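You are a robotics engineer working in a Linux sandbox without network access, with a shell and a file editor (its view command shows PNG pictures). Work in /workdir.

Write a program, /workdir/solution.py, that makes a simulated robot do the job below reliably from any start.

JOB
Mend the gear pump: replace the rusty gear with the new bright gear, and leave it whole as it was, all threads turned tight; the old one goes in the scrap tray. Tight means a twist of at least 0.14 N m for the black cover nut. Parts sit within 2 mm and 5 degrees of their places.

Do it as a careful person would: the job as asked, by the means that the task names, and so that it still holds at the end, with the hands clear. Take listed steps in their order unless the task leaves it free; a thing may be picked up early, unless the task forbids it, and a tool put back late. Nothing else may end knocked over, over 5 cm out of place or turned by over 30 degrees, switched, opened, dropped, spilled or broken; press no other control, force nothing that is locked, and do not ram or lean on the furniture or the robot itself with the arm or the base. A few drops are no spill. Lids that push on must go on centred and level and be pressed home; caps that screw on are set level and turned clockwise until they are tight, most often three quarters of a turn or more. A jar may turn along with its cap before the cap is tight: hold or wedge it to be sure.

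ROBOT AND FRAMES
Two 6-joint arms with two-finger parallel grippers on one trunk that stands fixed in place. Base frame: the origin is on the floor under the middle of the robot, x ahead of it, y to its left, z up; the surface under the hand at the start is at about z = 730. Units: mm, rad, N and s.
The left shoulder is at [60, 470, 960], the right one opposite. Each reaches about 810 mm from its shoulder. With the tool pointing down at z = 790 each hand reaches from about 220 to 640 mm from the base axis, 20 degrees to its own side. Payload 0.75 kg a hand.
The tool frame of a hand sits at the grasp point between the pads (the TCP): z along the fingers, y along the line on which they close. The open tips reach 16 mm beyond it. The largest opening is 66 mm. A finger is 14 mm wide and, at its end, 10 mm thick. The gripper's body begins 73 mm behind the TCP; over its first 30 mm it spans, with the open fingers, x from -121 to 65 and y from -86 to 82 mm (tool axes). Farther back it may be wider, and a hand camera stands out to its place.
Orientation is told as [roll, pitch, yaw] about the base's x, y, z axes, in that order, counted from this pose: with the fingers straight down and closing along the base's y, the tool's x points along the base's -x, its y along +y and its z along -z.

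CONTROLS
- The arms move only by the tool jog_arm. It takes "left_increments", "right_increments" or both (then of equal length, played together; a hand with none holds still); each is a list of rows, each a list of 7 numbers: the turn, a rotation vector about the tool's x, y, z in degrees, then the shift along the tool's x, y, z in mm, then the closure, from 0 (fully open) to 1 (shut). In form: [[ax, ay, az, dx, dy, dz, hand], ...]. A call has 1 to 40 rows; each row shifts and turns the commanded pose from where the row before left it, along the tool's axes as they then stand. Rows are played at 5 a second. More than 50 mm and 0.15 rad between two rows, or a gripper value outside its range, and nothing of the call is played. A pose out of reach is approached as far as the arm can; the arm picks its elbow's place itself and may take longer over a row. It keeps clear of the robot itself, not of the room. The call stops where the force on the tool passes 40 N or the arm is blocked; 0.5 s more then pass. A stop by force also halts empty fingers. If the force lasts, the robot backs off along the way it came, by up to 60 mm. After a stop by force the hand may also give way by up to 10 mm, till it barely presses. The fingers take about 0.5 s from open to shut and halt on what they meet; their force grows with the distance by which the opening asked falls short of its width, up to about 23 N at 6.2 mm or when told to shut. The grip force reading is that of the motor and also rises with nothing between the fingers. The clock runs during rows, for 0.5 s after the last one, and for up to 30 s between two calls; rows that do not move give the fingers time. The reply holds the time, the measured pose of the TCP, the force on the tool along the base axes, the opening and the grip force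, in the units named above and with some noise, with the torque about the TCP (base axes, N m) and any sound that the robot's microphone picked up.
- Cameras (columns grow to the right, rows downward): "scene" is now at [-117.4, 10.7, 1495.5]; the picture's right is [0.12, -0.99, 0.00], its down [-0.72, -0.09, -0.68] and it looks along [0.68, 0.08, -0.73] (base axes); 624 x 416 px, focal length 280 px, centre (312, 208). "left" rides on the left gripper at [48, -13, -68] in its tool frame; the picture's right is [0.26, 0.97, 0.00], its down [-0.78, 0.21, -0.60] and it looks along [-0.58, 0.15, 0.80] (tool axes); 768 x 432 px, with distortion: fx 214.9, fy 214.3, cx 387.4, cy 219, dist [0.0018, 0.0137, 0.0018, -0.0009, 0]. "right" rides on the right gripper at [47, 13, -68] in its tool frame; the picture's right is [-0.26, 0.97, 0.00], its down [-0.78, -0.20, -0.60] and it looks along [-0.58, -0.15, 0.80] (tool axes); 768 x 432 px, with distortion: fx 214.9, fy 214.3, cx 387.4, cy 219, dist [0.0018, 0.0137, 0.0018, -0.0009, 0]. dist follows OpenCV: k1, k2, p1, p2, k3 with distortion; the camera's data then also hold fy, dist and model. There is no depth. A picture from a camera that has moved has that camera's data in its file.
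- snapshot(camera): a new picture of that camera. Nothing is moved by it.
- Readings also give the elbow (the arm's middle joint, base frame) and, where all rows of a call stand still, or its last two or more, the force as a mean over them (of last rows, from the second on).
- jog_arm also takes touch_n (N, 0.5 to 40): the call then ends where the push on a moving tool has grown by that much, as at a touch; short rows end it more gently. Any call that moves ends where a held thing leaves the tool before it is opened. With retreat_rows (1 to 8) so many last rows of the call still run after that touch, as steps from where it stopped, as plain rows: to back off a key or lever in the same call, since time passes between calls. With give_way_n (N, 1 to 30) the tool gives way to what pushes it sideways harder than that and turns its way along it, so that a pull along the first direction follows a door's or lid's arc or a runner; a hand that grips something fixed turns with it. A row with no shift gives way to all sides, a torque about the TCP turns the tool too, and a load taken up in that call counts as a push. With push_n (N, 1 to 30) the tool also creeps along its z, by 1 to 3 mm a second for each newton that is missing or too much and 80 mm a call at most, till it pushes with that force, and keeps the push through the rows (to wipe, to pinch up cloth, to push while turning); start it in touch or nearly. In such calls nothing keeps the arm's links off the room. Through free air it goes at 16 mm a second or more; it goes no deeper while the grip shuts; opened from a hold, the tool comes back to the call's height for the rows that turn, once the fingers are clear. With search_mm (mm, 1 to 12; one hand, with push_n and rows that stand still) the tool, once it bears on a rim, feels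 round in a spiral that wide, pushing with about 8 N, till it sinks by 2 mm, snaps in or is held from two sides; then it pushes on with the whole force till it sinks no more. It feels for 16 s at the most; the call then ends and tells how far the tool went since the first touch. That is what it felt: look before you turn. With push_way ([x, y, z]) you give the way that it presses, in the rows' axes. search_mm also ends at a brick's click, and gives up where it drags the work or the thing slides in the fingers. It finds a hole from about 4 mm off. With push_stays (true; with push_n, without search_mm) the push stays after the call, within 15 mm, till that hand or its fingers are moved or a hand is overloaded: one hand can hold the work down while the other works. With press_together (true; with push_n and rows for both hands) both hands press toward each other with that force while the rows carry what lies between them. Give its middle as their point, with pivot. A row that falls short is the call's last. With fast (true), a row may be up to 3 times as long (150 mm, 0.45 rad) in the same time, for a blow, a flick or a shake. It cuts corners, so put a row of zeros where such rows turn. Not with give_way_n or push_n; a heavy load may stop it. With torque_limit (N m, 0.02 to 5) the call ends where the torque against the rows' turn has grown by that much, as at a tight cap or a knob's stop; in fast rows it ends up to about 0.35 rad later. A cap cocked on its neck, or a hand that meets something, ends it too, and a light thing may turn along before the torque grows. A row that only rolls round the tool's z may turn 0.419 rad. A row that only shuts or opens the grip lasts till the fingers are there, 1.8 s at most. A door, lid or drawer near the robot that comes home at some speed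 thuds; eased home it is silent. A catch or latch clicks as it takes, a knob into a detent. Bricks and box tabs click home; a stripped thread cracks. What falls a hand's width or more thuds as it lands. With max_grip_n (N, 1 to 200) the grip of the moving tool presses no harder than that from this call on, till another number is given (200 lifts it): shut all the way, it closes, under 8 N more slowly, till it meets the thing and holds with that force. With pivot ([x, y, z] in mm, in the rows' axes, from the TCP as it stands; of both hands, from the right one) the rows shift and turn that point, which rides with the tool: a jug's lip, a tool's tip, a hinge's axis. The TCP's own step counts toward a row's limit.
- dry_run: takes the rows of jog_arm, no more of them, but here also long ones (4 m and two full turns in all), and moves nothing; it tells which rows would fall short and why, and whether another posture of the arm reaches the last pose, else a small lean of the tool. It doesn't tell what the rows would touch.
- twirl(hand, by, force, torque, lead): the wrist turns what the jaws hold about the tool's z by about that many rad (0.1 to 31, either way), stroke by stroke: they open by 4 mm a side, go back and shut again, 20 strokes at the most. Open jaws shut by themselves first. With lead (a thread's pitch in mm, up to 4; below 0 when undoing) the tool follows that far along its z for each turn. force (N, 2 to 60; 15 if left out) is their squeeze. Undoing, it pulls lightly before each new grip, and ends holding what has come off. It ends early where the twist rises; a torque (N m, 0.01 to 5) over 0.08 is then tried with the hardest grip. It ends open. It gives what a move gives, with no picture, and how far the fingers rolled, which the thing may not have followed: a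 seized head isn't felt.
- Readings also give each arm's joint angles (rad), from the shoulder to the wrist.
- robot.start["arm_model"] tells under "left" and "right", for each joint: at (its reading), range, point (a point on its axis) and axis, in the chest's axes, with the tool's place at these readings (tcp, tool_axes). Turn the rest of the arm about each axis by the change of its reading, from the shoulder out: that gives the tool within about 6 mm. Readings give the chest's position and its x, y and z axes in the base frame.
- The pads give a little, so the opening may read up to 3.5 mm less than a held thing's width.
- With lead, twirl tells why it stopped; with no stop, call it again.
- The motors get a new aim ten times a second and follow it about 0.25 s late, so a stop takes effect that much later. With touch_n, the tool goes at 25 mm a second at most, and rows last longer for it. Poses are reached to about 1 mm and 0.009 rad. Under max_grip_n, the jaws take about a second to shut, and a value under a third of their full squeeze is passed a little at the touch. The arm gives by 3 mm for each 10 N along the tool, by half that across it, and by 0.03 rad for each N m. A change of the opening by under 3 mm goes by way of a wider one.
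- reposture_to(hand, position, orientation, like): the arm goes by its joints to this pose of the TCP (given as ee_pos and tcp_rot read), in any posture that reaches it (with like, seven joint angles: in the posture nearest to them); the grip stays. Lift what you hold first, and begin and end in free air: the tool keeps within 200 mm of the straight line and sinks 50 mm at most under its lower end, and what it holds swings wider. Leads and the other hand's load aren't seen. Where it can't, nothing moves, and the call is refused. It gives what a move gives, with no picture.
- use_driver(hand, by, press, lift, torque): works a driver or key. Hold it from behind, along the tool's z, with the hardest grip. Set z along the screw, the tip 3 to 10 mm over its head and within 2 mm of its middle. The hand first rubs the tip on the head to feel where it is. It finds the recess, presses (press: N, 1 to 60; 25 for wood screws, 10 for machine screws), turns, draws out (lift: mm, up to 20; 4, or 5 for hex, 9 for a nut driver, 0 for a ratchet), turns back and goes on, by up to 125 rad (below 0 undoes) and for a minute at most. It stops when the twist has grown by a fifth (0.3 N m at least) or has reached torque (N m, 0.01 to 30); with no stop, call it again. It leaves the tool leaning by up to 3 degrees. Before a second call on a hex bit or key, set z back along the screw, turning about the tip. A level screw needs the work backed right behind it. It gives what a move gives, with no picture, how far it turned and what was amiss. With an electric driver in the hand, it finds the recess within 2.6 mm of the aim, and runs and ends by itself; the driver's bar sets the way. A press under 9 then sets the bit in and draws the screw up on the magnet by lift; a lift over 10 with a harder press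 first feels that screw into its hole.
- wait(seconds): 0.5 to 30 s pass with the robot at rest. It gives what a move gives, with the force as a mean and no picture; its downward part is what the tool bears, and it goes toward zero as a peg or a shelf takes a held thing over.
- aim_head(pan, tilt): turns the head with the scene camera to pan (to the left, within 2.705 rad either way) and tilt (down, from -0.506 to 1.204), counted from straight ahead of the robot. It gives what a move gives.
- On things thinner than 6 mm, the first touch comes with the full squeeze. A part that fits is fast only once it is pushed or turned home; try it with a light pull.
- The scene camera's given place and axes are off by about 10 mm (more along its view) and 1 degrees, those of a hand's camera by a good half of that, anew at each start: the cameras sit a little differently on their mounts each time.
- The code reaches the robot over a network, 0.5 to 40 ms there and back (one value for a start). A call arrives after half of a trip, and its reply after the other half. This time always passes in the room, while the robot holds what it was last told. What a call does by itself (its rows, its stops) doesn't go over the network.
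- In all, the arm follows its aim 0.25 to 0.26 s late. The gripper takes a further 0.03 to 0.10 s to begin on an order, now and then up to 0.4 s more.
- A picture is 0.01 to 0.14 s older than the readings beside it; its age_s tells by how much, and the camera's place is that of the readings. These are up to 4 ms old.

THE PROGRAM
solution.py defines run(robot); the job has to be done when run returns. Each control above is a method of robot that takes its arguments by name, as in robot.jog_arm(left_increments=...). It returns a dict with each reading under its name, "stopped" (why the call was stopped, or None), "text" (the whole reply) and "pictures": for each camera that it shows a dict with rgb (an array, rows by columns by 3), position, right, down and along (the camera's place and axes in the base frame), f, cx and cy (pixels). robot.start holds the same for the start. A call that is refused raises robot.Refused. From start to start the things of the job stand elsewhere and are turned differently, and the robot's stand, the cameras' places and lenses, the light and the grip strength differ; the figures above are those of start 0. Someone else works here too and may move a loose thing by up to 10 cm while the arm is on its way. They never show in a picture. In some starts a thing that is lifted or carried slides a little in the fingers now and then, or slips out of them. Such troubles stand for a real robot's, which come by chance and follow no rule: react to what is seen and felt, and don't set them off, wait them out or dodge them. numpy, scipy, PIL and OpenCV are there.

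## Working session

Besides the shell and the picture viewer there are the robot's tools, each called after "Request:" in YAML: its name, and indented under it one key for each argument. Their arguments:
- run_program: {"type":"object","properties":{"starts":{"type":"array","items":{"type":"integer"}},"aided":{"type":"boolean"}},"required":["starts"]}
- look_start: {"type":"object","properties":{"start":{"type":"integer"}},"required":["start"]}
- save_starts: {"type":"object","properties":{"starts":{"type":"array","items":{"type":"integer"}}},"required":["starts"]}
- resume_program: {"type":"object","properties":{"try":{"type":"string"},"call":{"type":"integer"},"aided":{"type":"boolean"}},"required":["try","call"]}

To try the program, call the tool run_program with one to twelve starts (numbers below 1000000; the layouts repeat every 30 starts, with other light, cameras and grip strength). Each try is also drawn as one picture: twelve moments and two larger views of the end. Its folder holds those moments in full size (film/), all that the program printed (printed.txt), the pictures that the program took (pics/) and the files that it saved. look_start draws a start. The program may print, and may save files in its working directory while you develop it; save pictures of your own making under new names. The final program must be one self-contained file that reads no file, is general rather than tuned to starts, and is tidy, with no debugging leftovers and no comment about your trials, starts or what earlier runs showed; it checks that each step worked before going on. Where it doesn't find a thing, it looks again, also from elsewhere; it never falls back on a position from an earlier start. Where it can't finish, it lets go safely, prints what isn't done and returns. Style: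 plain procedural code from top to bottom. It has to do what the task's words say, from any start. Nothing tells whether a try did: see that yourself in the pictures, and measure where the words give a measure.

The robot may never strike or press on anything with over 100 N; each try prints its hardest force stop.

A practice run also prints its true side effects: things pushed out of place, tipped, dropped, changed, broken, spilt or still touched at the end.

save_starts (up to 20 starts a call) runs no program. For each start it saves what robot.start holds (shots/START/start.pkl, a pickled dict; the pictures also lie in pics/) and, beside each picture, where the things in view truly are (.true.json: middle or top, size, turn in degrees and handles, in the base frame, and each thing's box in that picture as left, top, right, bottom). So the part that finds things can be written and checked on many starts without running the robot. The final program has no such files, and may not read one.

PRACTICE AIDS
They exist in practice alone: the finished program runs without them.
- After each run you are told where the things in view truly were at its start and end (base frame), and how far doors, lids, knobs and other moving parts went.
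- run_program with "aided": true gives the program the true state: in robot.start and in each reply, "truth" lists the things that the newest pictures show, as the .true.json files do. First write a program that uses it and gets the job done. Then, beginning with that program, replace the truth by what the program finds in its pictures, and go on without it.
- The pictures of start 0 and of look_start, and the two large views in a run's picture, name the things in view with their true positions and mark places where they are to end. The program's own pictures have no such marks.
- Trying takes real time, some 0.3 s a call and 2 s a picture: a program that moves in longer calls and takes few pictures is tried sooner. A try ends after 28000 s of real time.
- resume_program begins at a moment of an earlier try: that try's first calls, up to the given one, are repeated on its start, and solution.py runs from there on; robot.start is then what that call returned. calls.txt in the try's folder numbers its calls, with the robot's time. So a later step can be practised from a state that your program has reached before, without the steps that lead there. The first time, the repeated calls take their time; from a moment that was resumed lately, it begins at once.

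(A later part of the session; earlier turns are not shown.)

```bash
cd /workdir; cat src/c_task.py
```

```text
# ---------------------------------------------------------------- the bench

REST = {'left': (280, 320, 960), 'right': (280, -320, 960)}
BENCH_MIDDLE = np.array([430.0, 40.0])


def table_z():
    return WORLD['pump'][2, 3] + TABLE


def on_pump(x, y, z, yaw=0.0):
    """An upright pose of the hand, in the pump's frame."""
    return WORLD['pump'] @ hand_pose((x, y, z), yaw)


def scene_picture():
    picture = snap('scene')
    picture['hidden'] = np.zeros(picture['image'].shape[:2], np.uint8)
    axes = Rot.from_matrix(np.c_[picture['right'], picture['down'], picture['along']]).as_matrix()
    picture['view'] = inv(WORLD['scene fix'] @ frame(picture['position'], axes))
    return picture


def survey():
    """Note where the bench is bare, and roughly where the tray and the carton stand."""
    for h in HAND:
        withdraw(h)
    picture = scene_picture()
    colours, seen, grid = plan_view(picture, picture['view'], np.r_[BENCH_MIDDLE, table_z()], 390, 3.0)
    colours = np.log(cv2.GaussianBlur(colours, (0, 0), 1.0) + 8)
    tints = np.dstack([colours[..., 0] - colours[..., 1], colours[..., 1] - colours[..., 2], colours[..., 1]])
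    wood = np.median(tints[seen & (abs(grid[..., 0] - 380) < 130) & (abs(grid[..., 1] - 40) < 300)], axis=0)
    taken = opened((abs(tints - wood) > (0.1, 0.13, 0.6)).any(2) | ~seen, 4)
    WORLD['bench'] = taken, grid
    for name, colour, height, size in (('tray', red, 22, (112, 96, 50)), ('carton', teal, 15, (60, 54, 35))):
        found = find_patch(picture, picture['view'], np.r_[BENCH_MIDDLE - (0, 90), table_z() + height], 290, colour, *size)
        if found is not None:
            WORLD[name] = at_height(found, table_z())
        #D say(name, found is not None and six_of(found) * U, truth(name))


def obstacles(skip=None):
    """Boxes that stand on the bench: pose, half sizes and the height of the top."""
    boxes = [(WORLD['pump'], (31, 58), WORLD['pump'][2, 3] + STUD_TOP + 2),
             (WORLD['pump'] @ flat(-8, 0), (58, 86), WORLD['pump'][2, 3] - 5)]
    boxes += [(WORLD[name], half, table_z() + height)
              for name, half, height in (('tray', (47, 57), 28), ('carton', (30, 30), 20)) if name in WORLD and name != skip]
    return boxes + [(pose, KINDS[kind_of(name)]['half'], pose[2, 3] + KINDS[kind_of(name)]['height'])
                    for name, pose in WORLD['parts'].items() if name != skip]


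def beside(points, pose, half):
    """Level distance from points to a box."""
    return norm(np.maximum(abs(put(inv(pose), points)[..., :2]) - half, 0), axis=-1)


def clearance(pose, opening, skip):
    """How near the open hand comes to the things on the bench."""
    back = np.array([0.0, 15, 30, 50, 80])
    points = [np.c_[x * (7 + 0.25 * back), y * (opening / 2 + 4 + 0.36 * back), 16 - back] for x in (-1, 1) for y in (-1, 1)]
    points.append([(x, y, -73) for x in (-30, 30) for y in (-86, -43, 43, 86)] + [(65, 0, -68), (-121, 0, -98)])
    points = put(pose, np.vstack(points))
    return min(np.hypot(beside(points, box, half), np.maximum(points[:, 2] - top, 0)).min()
               for box, half, top in obstacles(skip) if not (skip and top <= pose[2, 3] - 20))


def bare_spot(half, cost):
    """The cheapest place at which a box of these half sizes would stand on bare bench."""
    taken, grid = WORLD['bench']
    for box, size, _ in obstacles():
        taken = taken | (beside(grid, box, size) < 1)
    free = cv2.dilate(taken, np.ones((2 * (half[0] // 3) + 1, 2 * (half[1] // 3) + 1), np.uint8)) == 0
    room = 3 * cv2.distanceTransform(free.astype(np.uint8), cv2.DIST_L2, 3)[free]
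    if not free.any():
        raise Trouble('there is no room on the bench')
    return grid[free][np.argmin(cost(grid[free]) + 3 * np.maximum(10 - room, 0))]


def span(h, places):
    return norm(places[..., :2] - HAND[h]['points'][0, :2], axis=-1)


def parking_place(name):
    kind = kind_of(name)
    wish = put(WORLD['pump'], {'nut': (-125, 85, 0), 'housing': (-115, 160, 0), 'cover': (-115, 250, 0)}[kind])
    place = bare_spot((18, 27) if kind == 'nut' else (63, 54),
                      lambda places: norm((places - wish)[:, :2] * (1, 2), axis=1) + 9 * np.maximum(span('left', places) - 560, 0))
    return flat(*place, np.pi / 2 * (kind != 'nut'))


def meeting_place():
    """A bare place that both hands reach."""
    return flat(*bare_spot((33, 33), lambda places: span('right', places) + 9 * np.maximum(span('left', places) - 570, 0)
                           + 2 * np.maximum(80 - beside(places, WORLD['pump'], (31, 58)), 0)
                           + 0.9 * np.maximum(560 - span('right', places), 0)))


# ---------------------------------------------------------------- moving about

def travel(h, pose, **options):
    """Go to a pose, high enough over all that stands near the way."""
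    hand, now = HAND[h], tool(h)
    hang = hand['held'][2, 3] + 4 if hand['load'] else 18
    way, high = np.linspace(now[:3, 3], pose[:3, 3], 25), max(now[2, 3], pose[2, 3])
    if norm((way[-1] - way[0])[:2]) > 12 or norm(gap(pose, now)[3:]) > 0.2:
        for box, half, top in obstacles():
            distance = beside(way, box, half).min()
            high = max(high, top + 12 + (hang if distance < 80 else -65 if distance < 135 else -np.inf))
    poses = [within_reach(h, p) for p in (at_height(now, high), at_height(pose, high))]
    if any(p is None for p in poses):
        raise Trouble('the %s hand cannot get to %s' % (h, pose[:3, 3].round()))
    return glide(h, *poses, pose, **options)


def withdraw(h):
    if norm(tool(h)[:3, 3] - REST[h]) > 30:
        travel(h, hand_pose(REST[h], 0), step=40)


def facing(h, place):
    """The turn of the hand at which its camera is on the shoulder's side."""
    way = outward(h, place)
    return np.arctan2(way[1], way[0])


def view_pose(h, place, distance, yaw):
    return within_reach(h, hand_pose(place + (0, 0, distance), yaw), distance)


# ---------------------------------------------------------------- getting ready

def learn_camera(h):
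    for place in ((300, 220, 900), (330, 200, 930), (290, 150, 890)):
        glide(h, hand_pose(np.multiply(place, (1, 1 if h == 'left' else -1, 1)), 0), step=40)
        shots = []
        for width in (14, 40, OPENING):
            jaws(h, width, rest=4)
            shots.append((snap(h), HAND[h]['width']))
        share = locate_camera(h, shots)
        #D say('fingers', h, share, HAND[h]['mount'][:3, 3])
        if share > 0.6:
            return
    raise Trouble('the %s camera does not show its fingers' % h)


def find_pump():
    WORLD['scene fix'] = np.eye(4)
    for h in HAND:
        glide(h, hand_pose(REST[h], 0), step=40)
    for pan, tilt in ((None, None), (0.1, 0.85), (0.35, 0.8), (-0.25, 0.8)):
        if pan is not None:
            call('aim_head', pan=pan, tilt=tilt)
        picture = scene_picture()
        cover = find_patch(picture, picture['view'], np.r_[BENCH_MIDDLE, 730 - TABLE + COVER_TOP], 260, gold, 113, 63, 50)
        if cover is not None:
            WORLD['pump'] = raised(cover, -COVER_TOP)
            WORLD['pump guess'] = six_of(WORLD['pump'])[[0, 1, 2, 5]]
            return
    raise Trouble('the pump is not to be seen')


def learn_arm(h, views):
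    """Look at the pump from all sides, to learn how the arm truly stands."""
    learn_camera(h)
    for x, y, distance, yaw in views:
        pose = view_pose(h, put(WORLD['pump'], (x, y, COVER_TOP)), distance, yaw + yaw_of(WORLD['pump']))
        if pose is not None:
            travel(h, pose)
            picture = look_at_pump(h, rough=len(HAND[h]['views']) < 3, learn=True)
            #D say('view', h, picture and picture['share'], picture and picture['seen'] * U, np.degrees(HAND[h]['offsets']), six_of(WORLD['pump']))
    if len(HAND[h]['views']) < len(views) // 2:
        raise Trouble('the %s camera does not show the pump' % h)


def get_ready():
    WORLD.update({'on pump': {'housing', 'cover'}, 'parts': {}})
    find_pump()
    rough = WORLD['pump']
    learn_arm('left', [(-35, 0, 96, 0), (-60, 60, 66, -0.8), (-5, 60, 61, -1.57), (-70, 10, 46, 0), (-10, 30, 46, 0.2),
                       (-25, -20, 56, 0.8), (0, -30, 51, 1.57), (0, -20, 46, -0.4)])
    WORLD['scene fix'] = frame(WORLD['pump'][:3, 3] - rough[:3, 3])
    withdraw('left')
    learn_arm('right', [(0, 0, 130, 0.6), (10, 0, 100, 0), (0, 20, 100, 1.57), (-20, -30, 70, 0.9), (0, -20, 90, -0.8)])
    survey()


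# ---------------------------------------------------------------- picking up and setting down

def sight(h, name, half):
    """Where a loose part stands near its last known place, by one picture; or None."""
    picture, last, found = hand_picture(h), WORLD['parts'][name], []
    floors = [last[2, 3]] if half < 30 or kind_of(name) != 'gear' else [table_z() + 1, table_z() + 20]
    for floor in floors:
        found += see_part(name, picture, inv(camera(h)), np.r_[last[:2, 3], floor], half)
    found = [(norm(pose[:2, 3] - last[:2, 3]) - 100 * share, pose) for share, pose in found]
    #D say('sight', name, [(round(c), six_of(p)[[0, 1, 2, 5]] * (1, 1, 1, 57.3)) for c, p in found][:3], truth(name.split()[-1]))
    if not found:
        return None
    WORLD['parts'][name] = min(found, key=lambda item: item[0])[1]
    return WORLD['parts'][name]


def find_part(h, name):
    last = WORLD['parts'][name]
    top = last[:3, 3] + (0, 0, KINDS[kind_of(name)]['height'])
    for by, distance, yaw in (((0, 0), 75, 0), ((20, 0), 130, 0), ((0, -50), 120, -1.2), ((0, 50), 120, 1.2), ((80, 0), 120, 0),
                              ((-70, 0), 120, 0)):
        pose = view_pose(h, top + (*by, 0), distance, yaw)
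        if pose is not None:
            travel(h, pose, width=OPENING)
            if sight(h, name, 130) is not None:
                return WORLD['parts'][name]
    raise Trouble('the %s is not to be seen' % name)


def grips(name, phase=0.0, leans=(0,)):
    """The poses of the hand, in a part's frame, at which it can hold the part."""
    kind = KINDS[kind_of(name)]
    yaws = phase + np.arange(kind['turns']) * 2 * np.pi / kind['turns'] if kind['turns'] > 1 else [-np.pi / 2]
    return [hand_pose(kind['grip'], yaw) @ frame(axes=turn((0, -lean, 0))) for lean in leans for yaw in yaws]


def best_grip(h, name, choices, goal=None):
    """Of these grips the one with most room round it that the arm reaches, also at the goal."""
    part, opening = WORLD['parts'][name], KINDS[kind_of(name)]['opening']

    def cost(grip):
        pose = part @ grip
        return (60 * np.arccos(min(-grip[2, 2], 1)) - 2 * min(clearance(pose, opening, name), 15)
                + 4 * abs(wrap(yaw_of(pose) - facing(h, part[:3, 3]))) - 6 * pose[0, 0] * (part[0, 3] > 450))

    for grip in sorted(choices, key=cost):
        places = [part] if goal is None else [part, carried_to(h, part, goal)]
        if all(reaches(h, raised(place @ grip, up)) for place in places for up in (0, 45)):
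            return grip
    return None


def carried_to(h, part, goal):
    """The pose that a part has at the goal when the arm only swings over."""
    return flat(*goal[:3, 3], yaw_of(part) + facing(h, goal[:3, 3]) - facing(h, part[:3, 3]))


def holding(h):
    """Check by feel and by sight that the part is still in the hand, and note how it sits there."""
    hand = HAND[h]
    if hand['load'] and abs(hand['width'] - KINDS[kind_of(hand['load'])]['width']) < 3.5:
        held = see_load(h, hand_picture(h))
        hand['held'] = hand['held'] if held is None else held
        return True
    return False


def clamp(h, name, part):
    """Shut the jaws on a part that stands at this pose. Tells whether they have it."""
    play(h, [resting_aim(h)])
    if abs(jaws(h, 0) - KINDS[kind_of(name)]['width']) > 2:
        return False
    held = inv(tool(h)) @ part
    grip = put(held, KINDS[kind_of(name)]['grip'])
    HAND[h].update(load=name, held=shifted(held, (0, -grip[1], 0)))
    WORLD['parts'].pop(name, None)
    return True


def rise(h, by, step=12.0):
    glide(h, within_reach(h, raised(tool(h), by)), step=step, free=False)


def pick_up(h, name, choices, goal=None):
    """Take a loose part from the bench. Gives False if this arm does not reach it."""
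    kind = KINDS[kind_of(name)]
    for _ in range(5):
        part = find_part(h, name)
        grip = best_grip(h, name, choices, goal)
        if grip is None:
            return False
        travel(h, raised(part @ grip, kind['height'] - kind['grip'][2] + 30), width=kind['opening'], step=20)
        near = sight(h, name, 25)
        if near is None or norm(near[:2, 3] - part[:2, 3]) > 8:
            continue
        part = flat(*near[:3, 3], yaw_of(part) + wrap(yaw_of(near) - yaw_of(part), 2 * np.pi / kind['turns']))
        sink(h, part @ grip, across=0.7)
        #D say('at grip', name, gap(part @ grip, tool(h)) * U)
        if gap(part @ grip, tool(h))[2] > -4 and clamp(h, name, part):
            rise(h, 15)
            if holding(h):
                return True
            lose_load(h)
        jaws(h, kind['opening'])
        rise(h, 45)
    raise Trouble('the %s could not be picked up' % name)


def lose_load(h):
    """Note that the part has left the hand; it is to be looked for below."""
    hand = HAND[h]
    #D say('LOST', hand['load'], truth(hand['load'].split()[-1]))
    WORLD['parts'][hand['load']] = flat(*tool(h)[:2, 3], table_z())
    hand['load'] = None


def let_go(h, opening=None):
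    hand = HAND[h]
    play(h, [resting_aim(h)])
    part = tool(h) @ hand['held']
    jaws(h, opening or KINDS[kind_of(hand['load'])]['opening'])
    hand['load'] = None
    rise(h, 45)
    return part


def set_down(h, place):
    """Stand the held part on the bench. Gives False if it slipped out on the way."""
    hand = HAND[h]
    name = hand['load']
    travel(h, raised(place, 16) @ inv(hand['held']))
    if not holding(h):
        lose_load(h)
        return False
    sink(h, raised(place, -12) @ inv(hand['held']), across=1.0, press=4.0)
    #D say('set down', name, gap(tool(h) @ hand['held'], place) * U)
    part = let_go(h)
    WORLD['parts'][name] = flat(*part[:2, 3], place[2, 3], yaw_of(part))
    return True
```

```bash
cd /workdir; for f in dev/hook.py dev/build.py dev/e10.py dev/e11.py dev/e13.py dev/e14.py dev/rl.py; do echo "### $f"; cat $f; done; ls runs
```

```text
### dev/hook.py

# ---- development hook
import pickle, zlib, base64, traceback, time as _time, copy
np.set_printoptions(precision=2, suppress=True, linewidth=200)
LOG = []; COUNT = [0]; NOTES = []
_call = call
def call(name, **args):
    reply = _call(name, **args); COUNT[0] += 1
    r = {k: v for k, v in reply.items() if k != 'pictures'}
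    if reply.get('pictures'):
        r['pictures'] = {c: {k: (cv2.imencode('.png', np.asarray(v))[1] if k == 'rgb' else v) for k, v in p.items()} for c, p in reply['pictures'].items()}
    LOG.append(dict(n=COUNT[0], name=name, args=args, reply=r, stack=[f.name for f in traceback.extract_stack()[-8:-1]],
                    state=pickle.dumps(({h: {k: v for k, v in d.items() if k != 'views'} for h, d in HAND.items()}, WORLD)) if name == 'snapshot' else None,
                    aim={h: HAND[h].get('aim') for h in HAND}, tool={h: tool(h) for h in HAND}))
    return reply
def say(*a):
    NOTES.append('%d: ' % COUNT[0] + ' '.join(str(np.round(x, 2)) if isinstance(x, (float, np.floating)) else str(x) for x in a))
def mark(name):
    pickle.dump((HAND, WORLD, COUNT[0]), open('mark_%s.pkl' % name, 'wb')); say('MARK', name)
def restore(robot, blob):
    hands, world, COUNT[0] = pickle.loads(zlib.decompress(base64.b64decode(blob)))
    LINK['robot'] = robot; WORLD.clear(); WORLD.update(world)
    for h in HAND: HAND[h].clear(); HAND[h].update(hands[h])
    note(robot.start)
def run(robot):
    t0 = _time.process_time()
    try:
        if RESUME: restore(robot, RESUME)
        main(robot)
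    except Exception:
        say(traceback.format_exc()); print(traceback.format_exc()[-600:])
    finally:
        pickle.dump(LOG, open('log.pkl', 'wb')); open('notes.txt', 'w').write('\n'.join(NOTES) + '\n')
        print('calls', COUNT[0], 'cpu', round(_time.process_time() - t0))
U=np.array([1,1,1,57.3,57.3,57.3])
def rel(h='left'):
    m=inv(WORLD['pump'])@tool(h); return np.r_[m[:3,3],np.degrees(Rot.from_matrix(m[:3,:3]@DOWN).as_rotvec())]
def truth(*names):
    for e in LOG[::-1]:
        if e['reply'].get('truth'):
            t=e['reply']['truth']; t=t['things'] if isinstance(t,dict) else t
            return ['%s %s y%d t%d'%(x['name'].split()[0],[int(v) for v in x['centre']],x.get('yaw'),x.get('tilt',0)) for x in t if 'centre' in x and any(x['name'].endswith(n) for n in names)]
### dev/build.py
import sys,glob,zlib,base64,pickle,re
# usage: build.py experiment.py [mark.pkl]
src=''.join(open(f).read() for f in sorted(glob.glob('/workdir/src/*.py')))
src=re.sub(r'#D ','',src).replace('def run(robot)','def job(robot)')
blob=None
if len(sys.argv)>2:
    raw=open(sys.argv[2],'rb').read(); blob=base64.b64encode(zlib.compress(raw)).decode(); print('resume at call',pickle.loads(raw)[2])
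open('/workdir/solution.py','w').write(src+open('/workdir/dev/hook.py').read()+'\n'+open(sys.argv[1]).read()+'\nRESUME = %r\n'%blob)
### dev/e10.py
def comes_up(h):
    hand=HAND[h]; z0=tool(h)[2,3]; aim=hand['aim']; slope=forward(h,hand['q'],True)[1][2,1]
    for k in range(1,9):
        play(h,[aim+np.eye(6)[1]*4*k/slope]); say('  pull',k,hand['width'],rel(),hand['force'])
        if hand['force'][2]<-8: break
        if tool(h)[2,3]>z0+3:
            hand['way']=np.array([0,-1,0,0,0,0.]); recall_aim(h,hand['way']!=0,1); return True
    play(h,[aim]); return False
def undo(k):
    h='left'; stud=STUDS[k]; z=COVER_TOP+18.5
    goal=on_pump(*stud,z+35,0); glide(h,goal,width=24)
    yaw=-np.pi/3*np.floor((HAND[h]['q'][5]+2.95)/(np.pi/3))
    roll(h,yaw); glide(h,on_pump(*stud,z+12,yaw),step=12); say('yaw',yaw,HAND[h]['q'],rel())
    met=sink(h,on_pump(*stud,z,yaw)); say('sunk',met,rel())
    first=min(np.radians(300),2.92-HAND[h]['q'][5]); total=0
    def goal(): return on_pump(*stud,z+0.8*total/2/np.pi,yaw_of(inv(WORLD['pump'])@tool(h)))
    for i in range(10):
        a=first if i==0 else np.radians(300); total+=a
        roll(h,a,0,resting_aim(h,goal())); say('turned',np.degrees(total),HAND[h]['width'],rel(),HAND[h]['force'])
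        if total>np.radians(1700) and comes_up(h): break
        roll(h,-np.radians(300),22,resting_aim(h,goal())); say('back',rel(),HAND[h]['force'])
        settle(h,goal(),across=1.2,along=4,tilt=.03,tries=3)
    hand_picture(h)
    glide(h,shifted(tool(h),(0,0,30)))
def park(x,y,z,yaw,width):
    h='left'
    glide(h,on_pump(x,y,max(rel()[2],90),yaw),on_pump(x,y,z+12,yaw)); say('over',rel()); hand_picture(h)
    met=sink(h,on_pump(x,y,z-8,yaw),across=1,press=4); say('park',met,rel(),HAND[h]['force'])
    play(h,[resting_aim(h)]); say('relaxed',rel(),HAND[h]['force'])
    jaws(h,width); hand_picture(h); glide(h,shifted(tool(h),(0,0,40)),step=15); hand_picture(h); say(truth('nut','gold','blue'))
    glide(h,on_pump(x,y,110,yaw))
def main(robot):
    set_up(robot)
    get_ready()
    mark('ready')
    h='left'
    for k in range(3):
        undo(k); mark('off%d'%k)
        park(-165+40*k,90,TABLE+19,0,22); mark('nut%d'%k)
    glide(h,on_pump(0,-3,110,-np.pi/2),on_pump(0,-3,75,-np.pi/2),width=66); p=look_at_pump(h); say(rel(),p and p['seen']*U)
    met=sink(h,on_pump(0,-3,HOUSING_TOP+18,-np.pi/2)); say(met,rel()); hand_picture(h)
    play(h,[resting_aim(h)]); say(jaws(h,0),rel()); hand_picture(h); mark('cover')
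    for i in range(5):
        glide(h,on_pump(0,-3,HOUSING_TOP+18+8*(i+1),-np.pi/2),step=4,free=False); say('lift',HAND[h]['width'],rel(),HAND[h]['force'],truth('gold','blue')); hand_picture(h)
    mark('end')
### dev/e11.py
def park(x,y,z,yaw,width):
    h='left'
    glide(h,on_pump(x,y,max(rel()[2],90),yaw),on_pump(x,y,z+12,yaw)); say('over',rel()); hand_picture(h)
    met=sink(h,on_pump(x,y,z-8,yaw),across=1,press=4); say('park',met,rel(),HAND[h]['force'])
    play(h,[resting_aim(h)]); say('relaxed',rel(),HAND[h]['force'])
    jaws(h,width); hand_picture(h); glide(h,shifted(tool(h),(0,0,40)),step=15); hand_picture(h); say(truth('nut','gold','blue'))
    glide(h,on_pump(x,y,110,yaw)); hand_picture(h)
def main(robot):
    h='left'
    glide(h,on_pump(0,-3,100,-np.pi/2)); hand_picture(h)
    glide(h,on_pump(-115,245,100,0)); 
    park(-115,245,TABLE+18,0,66); mark('cover_parked')
    WORLD['on pump']={'housing'}
    for spot in [(0,0,100,-np.pi/2),(0,0,70,-np.pi/2),(-20,0,80,0),(0,0,80,0),(0,-20,80,np.pi/2)]:
        glide(h,on_pump(*spot)); p=look_at_pump(h); say(rel(),p and p['seen']*U, truth('gear'))
    glide(h,on_pump(0,-3,90,-np.pi/2),on_pump(0,-3,62,-np.pi/2),width=66); p=look_at_pump(h); say(rel(),p and p['seen']*U)
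    mark('above_housing')
    met=sink(h,on_pump(0,-3,22,-np.pi/2)); say(met,rel()); hand_picture(h)
    play(h,[resting_aim(h)]); say(jaws(h,0),rel()); hand_picture(h); mark('housing')
    for i in range(8):
        glide(h,on_pump(0,-3,22+8*(i+1),-np.pi/2),step=4,free=False); say('lift',HAND[h]['width'],rel(),HAND[h]['force'],truth('gear','blue')); hand_picture(h)
    glide(h,on_pump(0,-3,110,-np.pi/2)); hand_picture(h)
    mark('housing_up')
    glide(h,on_pump(-115,155,110,0)); 
    park(-115,155,TABLE+22,0,66); mark('housing_parked')
    WORLD['on pump']=set()
    for spot in [(0,0,100,-np.pi/2),(0,0,70,-np.pi/2),(-20,0,80,0),(0,0,80,0),(0,-20,80,np.pi/2),(0,-16,65,-np.pi/2)]:
        glide(h,on_pump(*spot)); p=look_at_pump(h); say(rel(),p and p['seen']*U, truth('gear'))
    mark('end')
### dev/e13.py
def lift_to(h,z):
    now=tool(h); glide(h,shifted(now,(0,0,z-rel(h)[2])),step=6,free=False)
def measure(h,kind,held):
    p=hand_picture(h); view=inv(HAND[h]['mount'])@held
    seen,info,share=fit_edges(p,view,part_model(kind,p),np.array([1.5,1.5,1.5,.02,.02,.04]),(5,3,2,2))
    say('measure',kind,share,six_of(inv(view)@seen)*U); return HAND[h]['mount']@seen
def descend(h,goal,held,**o):
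    hand=HAND[h]
    met=sink(h,goal,**o); say('sink',met,six_of(inv(WORLD['pump'])@tool(h)@held)*U,hand['force'],truth('rusty','blue','gold'))
def main(robot):
    h='left'; P=WORLD['pump']; hand=HAND[h]; hand['fix']=np.eye(4)
    glide(h,on_pump(0,-16.5,75,-np.pi/2),width=54); p=hand_picture(h)
    f=see_part('old gear',p,inv(camera(h))@P,np.zeros(3),25); say([(s,six_of(m)*U) for s,m in f])
    seat=P@flat(*SHAFTS[0],0,yaw_of(f[0][1]))
    glide(h,on_pump(0,-16.5,50,-np.pi/2),step=12); say(sink(h,on_pump(0,-16.5,22,-np.pi/2)),rel()); play(h,[resting_aim(h)])
    say(jaws(h,0),rel()); held=inv(tool(h))@seat; held=measure(h,'gear',held); say('seated by model',six_of(inv(P)@tool(h)@held)*U)
    lift_to(h,85); held=measure(h,'gear',held); say(truth('gear'))
    glide(h,on_pump(-70,20,95,-np.pi/2)); hand_picture(h); mark('gear_up')
    for dx,dy,da in ((0,0,0),(1.5,0,0),(0,-1.5,0),(0,0,5),(-2.5,0,0),(0,0,-9),(0,0,0)):
        say('TRY',dx,dy,da)
        goal=seat@flat(0,0,0,np.radians(da)); goal=shifted(goal,(dx,dy,0))@inv(held)
        glide(h,shifted(goal,(0,0,62)),shifted(goal,(0,0,44)),step=15)
        descend(h,shifted(goal,(0,0,-4)),held); hand_picture(h)
        if (dx,dy,da)==(0,0,0) and COUNT[0]>400: break
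        play(h,[resting_aim(h)]); lift_to(h,85); held=measure(h,'gear',held)
    play(h,[resting_aim(h)]); jaws(h,50); lift_to(h,90); hand_picture(h); say(truth('gear')); mark('gear_in')
### dev/e14.py
def main(robot):
    set_up(robot); get_ready(); mark('ready')
    WORLD['parts']['new gear']=raised(WORLD['carton'],20)
    name='new gear'; goal=meeting_place(); say('meet',goal[:3,3])
    ok=pick_up('right',name,grips(name,TOOTH/2,(0,.12,.24,.36,.48,.6)),goal); say('picked',ok)
    set_down('right',carried_to('right',tool('right')@HAND['right']['held'],goal)); withdraw('right'); mark('relay')
    for k in range(8):
        h='left'
        ok=pick_up(h,name,grips(name)); say('picked',ok)
        travel(h,on_pump(-110,140,90,0)); 
        if not holding(h): lose_load(h); continue
        glide(h,on_pump(-120,240,90,0),on_pump(-90,120,90,-1),on_pump(-110,140,60,0))
        if not holding(h): lose_load(h); continue
        place=WORLD['pump']@flat(-110,130+60*(k%2),TABLE,yaw_of(inv(WORLD['pump'])@tool(h)@HAND[h]['held']))
        set_down(h,place)
### dev/rl.py
import sys,pickle,numpy as np,cv2,glob,os,re,types
np.set_printoptions(precision=2,suppress=True,linewidth=220)
def lib():
    src=''.join(open(f).read() for f in sorted(glob.glob('/workdir/src/*.py')))
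    m=types.ModuleType('S'); m.say=print; m.mark=lambda n:None; exec(compile(re.sub(r'#D ','',src),'lib','exec'),m.__dict__); open('/tmp/lib.py','w').write(src); return m
def folder(r): return r if os.path.isdir(str(r)) else sorted(glob.glob('/workdir/runs/%s*'%r))[0]
def load(r): return pickle.load(open(folder(r)+'/log.pkl','rb'))
def pic(S,e):
    hands,world=pickle.loads(e['state'])
    for h in hands: S.HAND[h].clear(); S.HAND[h].update(hands[h],views=[])
    S.WORLD.clear(); S.WORLD.update(world)
    c=e['args']['camera']; p=dict(e['reply']['pictures'][c]); p['rgb']=cv2.imdecode(p['rgb'],1); p['image']=p['rgb'].astype(np.float32)
    if c!='scene' and 'mount' in S.HAND[c]: S.hide_fingers(c,p)
    return p
def draw(S,p,view,sc=1.5,crop=(130,0,640,330)):
    l,t,r,b=crop; im=cv2.resize(p['rgb'][t:b,l:r,::-1].copy(),None,fx=sc,fy=sc,interpolation=cv2.INTER_CUBIC)
    f=lambda u:tuple((((u-[l,t]+.5)*sc-.5)*8).round().astype(int).tolist())
    if 'met' in p:
        P,E,ok=p['met']; U=S.project(p,S.put(view,P))
        for u,e,o in zip(U,E,ok):
            cv2.circle(im,f(u),8,(0,255,0) if o else (0,0,255),-1,cv2.LINE_AA,3)
            if not o: cv2.line(im,f(u),f(e),(255,0,255),1,cv2.LINE_AA,3)
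    return im
def sheet(ims,c,out='/tmp/a.png',labels=None):
    h=max(i.shape[0] for i in ims); w=max(i.shape[1] for i in ims)
    ims=[cv2.copyMakeBorder(np.ascontiguousarray(i),0,h-i.shape[0],0,w-i.shape[1],cv2.BORDER_CONSTANT) for i in ims]
    for i,l in zip(ims,labels or []): cv2.putText(i,str(l),(2,14),0,.5,(0,255,255),1)
    ims+=[ims[0]*0]*(-len(ims)%c); cv2.imwrite(out,np.vstack([np.hstack(ims[i:i+c]) for i in range(0,len(ims),c)]))
if __name__=='__main__':
    L=load(sys.argv[1]); a,b=int(sys.argv[2]),int(sys.argv[3]); h=sys.argv[4] if len(sys.argv)>4 else 'left'; mode=sys.argv[5] if len(sys.argv)>5 else 'c'
    S=lib(); pq=None
    for e in L:
        r=e['reply']
        if h+'_joint angles' not in r:
            if a<=e['n']<=b: print(e['n'],'snap',e['args']['camera'])
            continue
        q=np.array(r[h+'_joint angles'])[[0,1,3,4,5,6]]
        if a<=e['n']<=b:
            rows=e['args'].get(h+'_increments',[]); opt={k:v for k,v in e['args'].items() if 'increments' not in k}
            if mode=='j': print(e['n'],e['stack'][-3:-1],len(rows),'q',q,'dq',np.round((q-(pq if pq is not None else q))*1000),'lag before',np.round((e['aim'][h]-(pq if pq is not None else q))*1000))
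            else: print(e['n'],e['name'][:5],e['stack'][-2],len(rows),'P',e['tool'][h][:3,3].round(1),np.degrees(S.Rot.from_matrix(e['tool'][h][:3,:3]@S.DOWN).as_rotvec()).round(1),'F',r[h+'_ft_force'],'T',r[h+'_wrist_torque'],'w',r[h+'_grip_width'],r[h+'_grasp_force'],opt or '',r['stopped'] or '',[l for l in r['text'].split('\n') if not re.match('(time|left|right|chest|head|truth)',l)] or '')
        pq=q
002_start1
004_start0
005_start0
006_start0
006_start1
006_start2
007_start0
008_start0
008_start1
009_start0
009_start1
010_start0
011_start0
012_start0
013_start0
014_start0
015_start0
016_start0
017_start1
018_start0
019_start0
019_start1
019_start16
019_start2
019_start25
019_start3
019_start4
019_start9
```

```bash
cd /workdir; for s in 0 3 25; do echo "=== $s"; cut -c1-260 runs/019_start$s/notes.txt | tail -n +14 | head -40; done
```

```text
=== 0
42: view right 0.9 [-0.35 -0.14 -0.19  0.02  0.02 -0.03] [-1.09  1.21 -2.17  2.57  0.39 -4.36] [428.95  75.07 776.19   0.     0.     0.01]
44: view right 0.74 [ 0.4   0.06  0.69  0.17  0.13 -0.06] [-1.06  1.38 -2.48  2.55  0.62 -4.36] [428.95  75.07 776.19   0.     0.     0.01]
46: tray [ 342.61 -110.26  750.89    0.      0.     72.9 ] ['scrap [334, -110, 744] y162 t0']
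46: carton [ 495.94 -125.35  743.89    0.      0.     79.7 ] []
46: MARK ready
46: meet [274.    -5.   728.89]
48: sight new gear [(-63, array([ 494.42, -124.38,  735.43,   27.12])), (-93, array([ 489.81, -122.93,  749.3 ,   27.2 ]))] ['bright [484, -128, 764] y-99 t0']
50: sight new gear [(-96, array([ 490.14, -123.41,  746.97,   27.09]))] ['bright [484, -128, 764] y-99 t0']
63: at grip new gear [-0.98  1.27  1.35  0.24  0.28  0.36]
67: load new gear 0.97 [ 0.   -0.16  0.05] [-2.65  0.03 23.15]
67: picked True
68: LOST new gear ['bright [413, -125, 749] y-93 t90']
69: MARK relay
71: sight new gear [] ['bright [413, -125, 749] y-93 t90']
73: sight new gear [] ['bright [413, -125, 749] y-93 t90']
75: sight new gear [] ['bright [413, -125, 749] y-93 t90']
77: sight new gear [] ['bright [413, -125, 749] y-93 t90']
79: sight new gear [] ['bright [413, -125, 749] y-93 t90']
81: sight new gear [] ['bright [413, -125, 749] y-93 t90']
81: Traceback (most recent call last):
  File "solution.py", line 1218, in run
    main(robot)
    ~~~~^^^^^^^
  File "solution.py", line 1241, in main
    ok=pick_up(h,name,grips(name)); say('picked',ok)
  File "solution.py", line 1138, in pick_up
    part = find_part(h, name)
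  File "solution.py", line 1077, in find_part
    raise Trouble('the %s is not to be seen' % name)
<run_path>.Trouble: the new gear is not to be seen

=== 3
42: view right 0.96 [ 1.15 -0.02  0.73  0.23 -0.02  0.  ] [ 0.5  -3.28  6.38 -1.72 -3.9  -1.2 ] [476.3  162.   776.89   0.     0.    -0.01]
44: view right 0.94 [-0.08 -0.19 -0.04 -0.09  0.06 -0.07] [ 0.53 -3.38  6.63 -1.85 -4.19 -1.09] [476.3  162.   776.89   0.     0.    -0.01]
46: tray [415.15 -38.91 751.59   0.     0.    30.97] ['scrap [410, -31, 744] y121 t0']
46: carton [557.1   29.7  744.59   0.     0.   -71.57] []
46: MARK ready
46: meet [280.   -53.   729.59]
48: sight new gear [(-55, array([562.18,  35.4 , 739.03,  20.61])), (-96, array([553.32,  32.11, 751.2 ,  21.22]))] ['bright [553, 39, 764] y-68 t0']
48: picked False
48: Traceback (most recent call last):
  File "solution.py", line 1218, in run
    main(robot)
    ~~~~^^^^^^^
  File "solution.py", line 1238, in main
    set_down('right',carried_to('right',tool('right')@HAND['right']['held'],goal)); withdraw('right'); mark('relay')
                                                      ~~~~~~~~~~~~~^^^^^^^^
KeyError: 'held'

=== 25
42: view right 0.95 [-0.43  1.35  0.27  0.21  0.04  0.01] [-1.32  2.06 -3.46  1.07  4.34  2.44] [476.74 120.77 777.11   0.     0.    -0.  ]
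44: view right 0.94 [ 0.3  -0.47  0.69  0.14 -0.06  0.07] [-1.31  2.25 -3.83  1.1   4.54  2.45] [476.74 120.77 777.11   0.     0.    -0.  ]
46: tray [300.65  57.   751.81   0.     0.    -8.53] ['scrap [298, 54, 744] y-98 t0']
46: carton [472.   -17.   744.81   0.     0.   -90.01] []
46: MARK ready
46: meet [277.   -56.   729.81]
48: sight new gear [(-81, array([476.03, -19.08, 741.59,  29.87])), (-98, array([472.89, -18.89, 748.99,  29.77]))] ['bright [473, -19, 764] y-96 t0']
50: sight new gear [(-99, array([473.18, -19.87, 747.81,  29.87]))] ['bright [473, -19, 764] y-96 t0']
66: at grip new gear [ 0.08  0.31  0.14  0.28 -0.38 -0.01]
70: load new gear 0.99 [0.15 0.06 0.06] [ 2.49 -0.02 22.8 ]
70: picked True
71: LOST new gear ['bright [473, -20, 764] y-96 t0']
72: MARK relay
74: sight new gear [(19, array([473.58, -20.  , 750.47,  29.72]))] ['bright [473, -20, 764] y-96 t0']
74: picked False
75: Traceback (most recent call last):
  File "solution.py", line 1218, in run
    main(robot)
    ~~~~^^^^^^^
  File "solution.py", line 1243, in main
    if not holding(h): lose_load(h); continue
                       ~~~~~~~~~^^^
  File "solution.py", line 1162, in lose_load
    say('LOST', hand['load'], truth(hand['load'].split()[-1]))
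                                    ^^^^^^^^^^^^^^^^^^
AttributeError: 'NoneType' object has no attribute 'split'
```

```bash
cd /workdir; python dev/rl.py 019_start0 60 69 right | cut -c1-420; echo; python dev/rl.py 019_start25 63 72 right | cut -c1-420; for s in 1 2 4 9 16; do echo "=== $s"; grep -E "load|LOST|set down|at grip" runs/019_start$s/notes.txt | cut -c1-120 | head -60 > /tmp/n$s.txt; done; cat /tmp/n1.txt
```

```text
60 jog_a play 2 P [ 489.4 -123.2  774.8] [ -0.1  -0.  152.8] F [-6.8, -5.5, 1.7] T [0.1, -0.15, 0.01] w 53.9 0.0   
61 jog_a play 2 P [ 489.6 -123.1  773.7] [ -0.2  -0.1 152.8] F [-0.8, -1.0, 2.4] T [-0.08, 0.17, 0.01] w 53.9 0.1   
62 jog_a play 2 P [ 489.2 -123.4  770.9] [ -0.    0.1 152.8] F [-3.6, -4.0, 1.1] T [-0.05, 0.16, 0.01] w 53.9 0.1   
63 jog_a play 2 P [ 491.1 -124.7  767.6] [ -0.5   0.2 152.7] F [-0.6, -1.0, 1.7] T [-0.07, 0.18, -0.04] w 53.9 0.0   
64 jog_a play 2 P [ 492.4 -123.9  770.1] [ -0.6   0.1 152.6] F [-4.8, -4.4, -1.7] T [0.1, -0.12, 0.04] w 53.9 0.1   
65 jog_a play 3 P [ 492.5 -123.5  769.6] [ -0.7  -0.1 152.7] F [-2.8, -1.9, -0.6] T [0.07, -0.13, 0.03] w 36.2 23.0   
66 jog_a play 4 P [ 494.7 -122.5  784.2] [ -0.7  -0.1 152.7] F [-0.5, 0.1, -4.4] T [0.08, -0.15, -0.01] w 36.2 22.8   
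67 snap right
68 jog_a play 18 P [380.1 -60.  877.9] [ -1.4  -1.1 166.7] F [-4.1, -5.4, -0.8] T [0.17, -0.07, -0.02] w 0.1 18.2  stopped in row 10 (right hand): the held thing left the tool; the commanded pose is now the measured one ['heard: thud', 'stopped in row 10 (right hand): the held thing left the tool; the commanded pose is now the measured one']
69 jog_a play 32 P [ 281.4 -321.1  960.8] [ 0.6 -0.4 -0.2] F [4.3, 2.6, -0.1] T [-0.15, 0.08, 0.0] w 0.1 18.7   

63 jog_a play 2 P [473.  -19.2 778. ] [ 5.4 -6.6 83.8] F [4.3, 4.9, -2.7] T [0.08, -0.1, -0.01] w 54.1 0.0   
64 jog_a play 2 P [472.5 -21.2 773.2] [ 5.1 -6.5 83.5] F [9.8, 11.1, -2.4] T [-0.06, 0.11, 0.02] w 54.1 0.1   
65 jog_a play 2 P [473.6 -20.4 772.9] [ 5.  -5.9 83.7] F [-10.3, -10.9, 1.4] T [0.09, -0.06, 0.0] w 54.1 0.0   
66 jog_a play 2 P [473.1 -20.2 769.7] [ 5.1 -5.1 83.8] F [-9.3, -9.3, 0.5] T [0.06, -0.07, -0.02] w 54.1 0.1   
67 jog_a play 2 P [473.9 -19.3 771.5] [ 5.1 -5.3 83.8] F [6.2, 6.3, -1.1] T [-0.13, 0.11, 0.0] w 54.1 0.0   
68 jog_a play 3 P [474.4 -19.9 771.4] [ 4.9 -5.3 83.7] F [7.1, 6.3, 0.7] T [-0.08, 0.17, 0.01] w 36.1 29.1   
69 jog_a play 4 P [474.4 -19.8 786.6] [ 4.9 -5.5 83.8] F [-0.4, -1.3, -4.8] T [0.06, -0.14, 0.02] w 36.1 28.8   
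70 snap right
71 jog_a play 12 P [357.7 -41.8 817.5] [ 5.5 -6.1 92.6] F [-4.5, -7.0, 0.3] T [0.06, -0.16, 0.03] w 0.2 21.7  stopped in row 7 (right hand): the held thing left the tool; the commanded pose is now the measured one ['stopped in row 7 (right hand): the held thing left the tool; the commanded pose is now the measured one']
72 jog_a play 22 P [ 278.4 -317.9  960.3] [ 0.3 -0.3 -0.2] F [4.6, 3.9, 0.4] T [0.15, -0.11, -0.02] w 0.2 22.1   
=== 1
=== 2
=== 4
=== 9
=== 16
64: at grip new gear [ 0.35 -0.47 -0.15 -0.27  0.38 -0.18]
68: load new gear 0.96 [-0.11  0.88  0.75] [ 6.17  0.06 17.16]
70: load new gear 0.96 [ 0.05  0.08 -0.18] [ 6.24  0.06 17.14]
75: set down new gear [ 0.08  1.53  0.83  0.4  -0.25 -0.05]
97: at grip new gear [-0.6   0.36 -0.73  0.26  0.25  0.14]
101: load new gear 0.93 [-0.49 -0.03 -0.12] [ 0.39 -0.03 22.58]
103: load new gear 0.97 [ 0.39 -0.43  0.19] [ 0.19 -0.15 22.66]
105: load new gear 0.96 [-0.24  0.03 -0.04] [ 0.03  0.   22.84]
107: load new gear 0.99 [-0.04  0.1  -0.04] [-0.01  0.04 22.92]
115: set down new gear [-0.52  0.52 -1.67  0.19 -0.26 -0.15]
135: at grip new gear [ 0.87 -0.69 -0.72  0.01  0.19  0.14]
139: load new gear 0.97 [-0.26 -0.45  0.08] [-1.78  0.01 23.87]
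141: load new gear 0.96 [ 0.12 -0.04 -0.07] [-1.69 -0.07 23.76]
143: load new gear 0.95 [-0.08  0.05 -0.04] [-1.64 -0.06 23.75]
145: load new gear 0.96 [-0.05  0.1  -0.03] [-1.82  0.03 23.94]
152: set down new gear [ 1.42  0.19 -1.02 -0.01 -0.69  0.03]
173: at grip new gear [ 0.83 -1.2   0.29 -0.09 -0.27  0.  ]
177: load new gear 0.96 [-0.22 -0.37  0.04] [-1.56  0.05 22.73]
179: load new gear 0.93 [ 0.16 -0.13  0.06] [-1.38 -0.05 22.5 ]
181: load new gear 1.0 [0.14 0.04 0.1 ] [-1.15 -0.14 22.33]
183: load new gear 0.99 [-0.09  0.09 -0.04] [-1.2  -0.09 22.38]
190: set down new gear [ 0.25 -0.42 -0.79 -0.28 -0.12 -0.23]
212: at grip new gear [-1.38  0.52  0.06  0.33  0.17  0.19]
216: load new gear 0.97 [-0.27 -0.52  0.15] [ 1.57  0.11 21.89]
218: load new gear 0.99 [ 0.36 -0.2   0.13] [ 1.75 -0.09 21.65]
220: load new gear 0.97 [-0.01 -0.    0.  ] [ 1.77 -0.11 21.6 ]
222: load new gear 0.99 [-0.09  0.03 -0.06] [ 1.73 -0.04 21.65]
229: set down new gear [ 0.88 -0.48 -1.22 -0.4  -0.78  0.04]
251: at grip new gear [-0.19  0.37  0.84  0.02  0.16  0.01]
255: load new gear 0.97 [-0.35 -0.57  0.15] [-0.66  0.03 22.1 ]
257: load new gear 0.94 [ 0.38 -0.23  0.12] [-0.73 -0.13 22.08]
259: load new gear 0.96 [-0.03  0.13  0.04] [-0.65 -0.13 22.08]
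261: load new gear 0.99 [-0.04  0.13 -0.08] [-0.67 -0.1  22.12]
268: set down new gear [ 1.3  -0.18 -1.29 -0.18 -0.57 -0.24]
290: at grip new gear [ 1.55 -0.83  2.39  0.02 -0.42  0.02]
294: load new gear 0.97 [ 0.28 -0.42 -0.06] [-2.2  -0.14 19.69]
296: load new gear 0.97 [ 0.25 -0.13  0.12] [-2.26 -0.25 19.7 ]
298: load new gear 1.0 [-0.07 -0.08 -0.  ] [-2.3  -0.21 19.72]
300: load new gear 0.97 [-0.21  0.2  -0.13] [-2.34 -0.11 19.8 ]
307: set down new gear [-0.19  0.12 -1.07  0.14 -0.02  0.2 ]
329: at grip new gear [ 1.55 -0.3   0.4  -0.08  0.1  -0.13]
333: load new gear 1.0 [-0.3  -0.41 -0.15] [-1.91  0.04 22.39]
335: load new gear 0.96 [ 0.2  -0.04 -0.01] [-1.75 -0.11 22.21]
337: load new gear 0.97 [ 0.25 -0.03  0.16] [-1.6  -0.25 22.08]
339: load new gear 0.97 [-0.36  0.13 -0.19] [-1.87 -0.03 22.36]
346: set down new gear [ 0.1  -0.19 -1.57 -0.22 -0.51  0.05]
368: at grip new gear [ 0.84 -0.66 -0.5  -0.01 -0.05  0.13]
372: load new gear 0.96 [ 0.13 -0.55  0.35] [-1.88 -0.12 22.82]
374: load new gear 1.0 [ 0.27 -0.02  0.04] [-1.72 -0.26 22.66]
376: load new gear 1.0 [-0.08  0.04  0.01] [-1.69 -0.24 22.66]
378: load new gear 1.0 [-0.13  0.1  -0.07] [-1.98 -0.11 22.95]
385: set down new gear [ 0.12 -0.55 -0.92 -0.54 -0.13 -0.01]
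```

```bash
cd /workdir; cat > /tmp/st.py <<'E'
import re,sys,numpy as np
for s in (1,2,4,9,16):
    prev=None; out=[]; sd=[]; ag=[]; sh=[]
    for l in open(f'runs/019_start{s}/notes.txt'):
        v=[float(x) for x in re.findall(r'-?\d+\.\d*',l)]
        if 'at grip' in l: prev=None; ag.append(v)
        elif ' load ' in l:
            if len(v)<7: out.append(l[:40]); continue
            p=np.array(v[4:7]); sh.append(v[0])
            if prev is not None and np.abs(p-prev).max()>0.9: out.append((l.split(':')[0],(p-prev).round(1),v[1:4]))
            prev=p
        elif 'set down' in l: sd.append(v)
        elif 'LOST' in l or 'Trace' in l: out.append(l)
    print(s,out,'min share',min(sh)); print('  grip rms',np.sqrt((np.array(ag)**2).mean(0)).round(1),'set rms',np.sqrt((np.array(sd)**2).mean(0)).round(1), len(sd))
E
python /tmp/st.py; ls runs/019_start0; tail -3 runs/019_start*/calls.txt | cut -c1-100 | head -40
```

```text
1 [] min share 0.93
  grip rms [1.  0.7 0.9 0.2 0.2 0.1] set rms [0.7 0.6 1.2 0.3 0.5 0.1] 9
2 ["64: LOST new gear ['bright [448, -80, 764] y-101 t0']\n", "194: LOST new gear ['bright [321, 266, 744] y19 t0']\n", ('337', array([ 0. , -0.6,  2.4]), [0.95, -0.67, 1.04])] min share 0.85
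  grip rms [0.9 1.  1.  0.3 0.2 0.2] set rms [1.  0.5 1.9 0.3 0.3 0.1] 8
4 [('66', array([-2.3, -0.7,  2.9]), [0.1, -1.65, -0.22]), ('101', array([-0.7,  0.2,  3.8]), [0.42, -0.16, -0.04]), "214: LOST new gear ['bright [360, 242, 744] y91 t0']\n", ('279', array([ 0. , -0.1,  3.2]), [0.21, 0.01, 0.43]), ('316', array([-0.1,  0.1,  2.6]), [-0.1, -0.21, -0.2])] min share 0.83
  grip rms [0.9 0.6 0.7 0.3 0.4 0.1] set rms [0.9 1.  0.8 0.3 0.4 0.2] 8
9 [] min share 0.86
  grip rms [1.1 0.8 1.6 0.3 0.3 0.2] set rms [1.2 1.1 1.  0.3 0.5 0.1] 9
16 ['109: load new gear None None None\n', ('218', array([-0.4, -0. ,  2. ]), [0.13, -0.47, 0.45]), ('373', array([0.4, 0.2, 3.5]), [-0.59, 0.82, -0.46])] min share 0.89
  grip rms [0.8 0.9 0.3 0.3 0.2 0.1] set rms [0.7 0.9 6.6 0.3 0.3 0.2] 9
calls.txt
film
film.png
log.pkl
mark_ready.pkl
mark_relay.pkl
notes.txt
pics
printed.txt
solution.pytail: option used in invalid context -- 3
```

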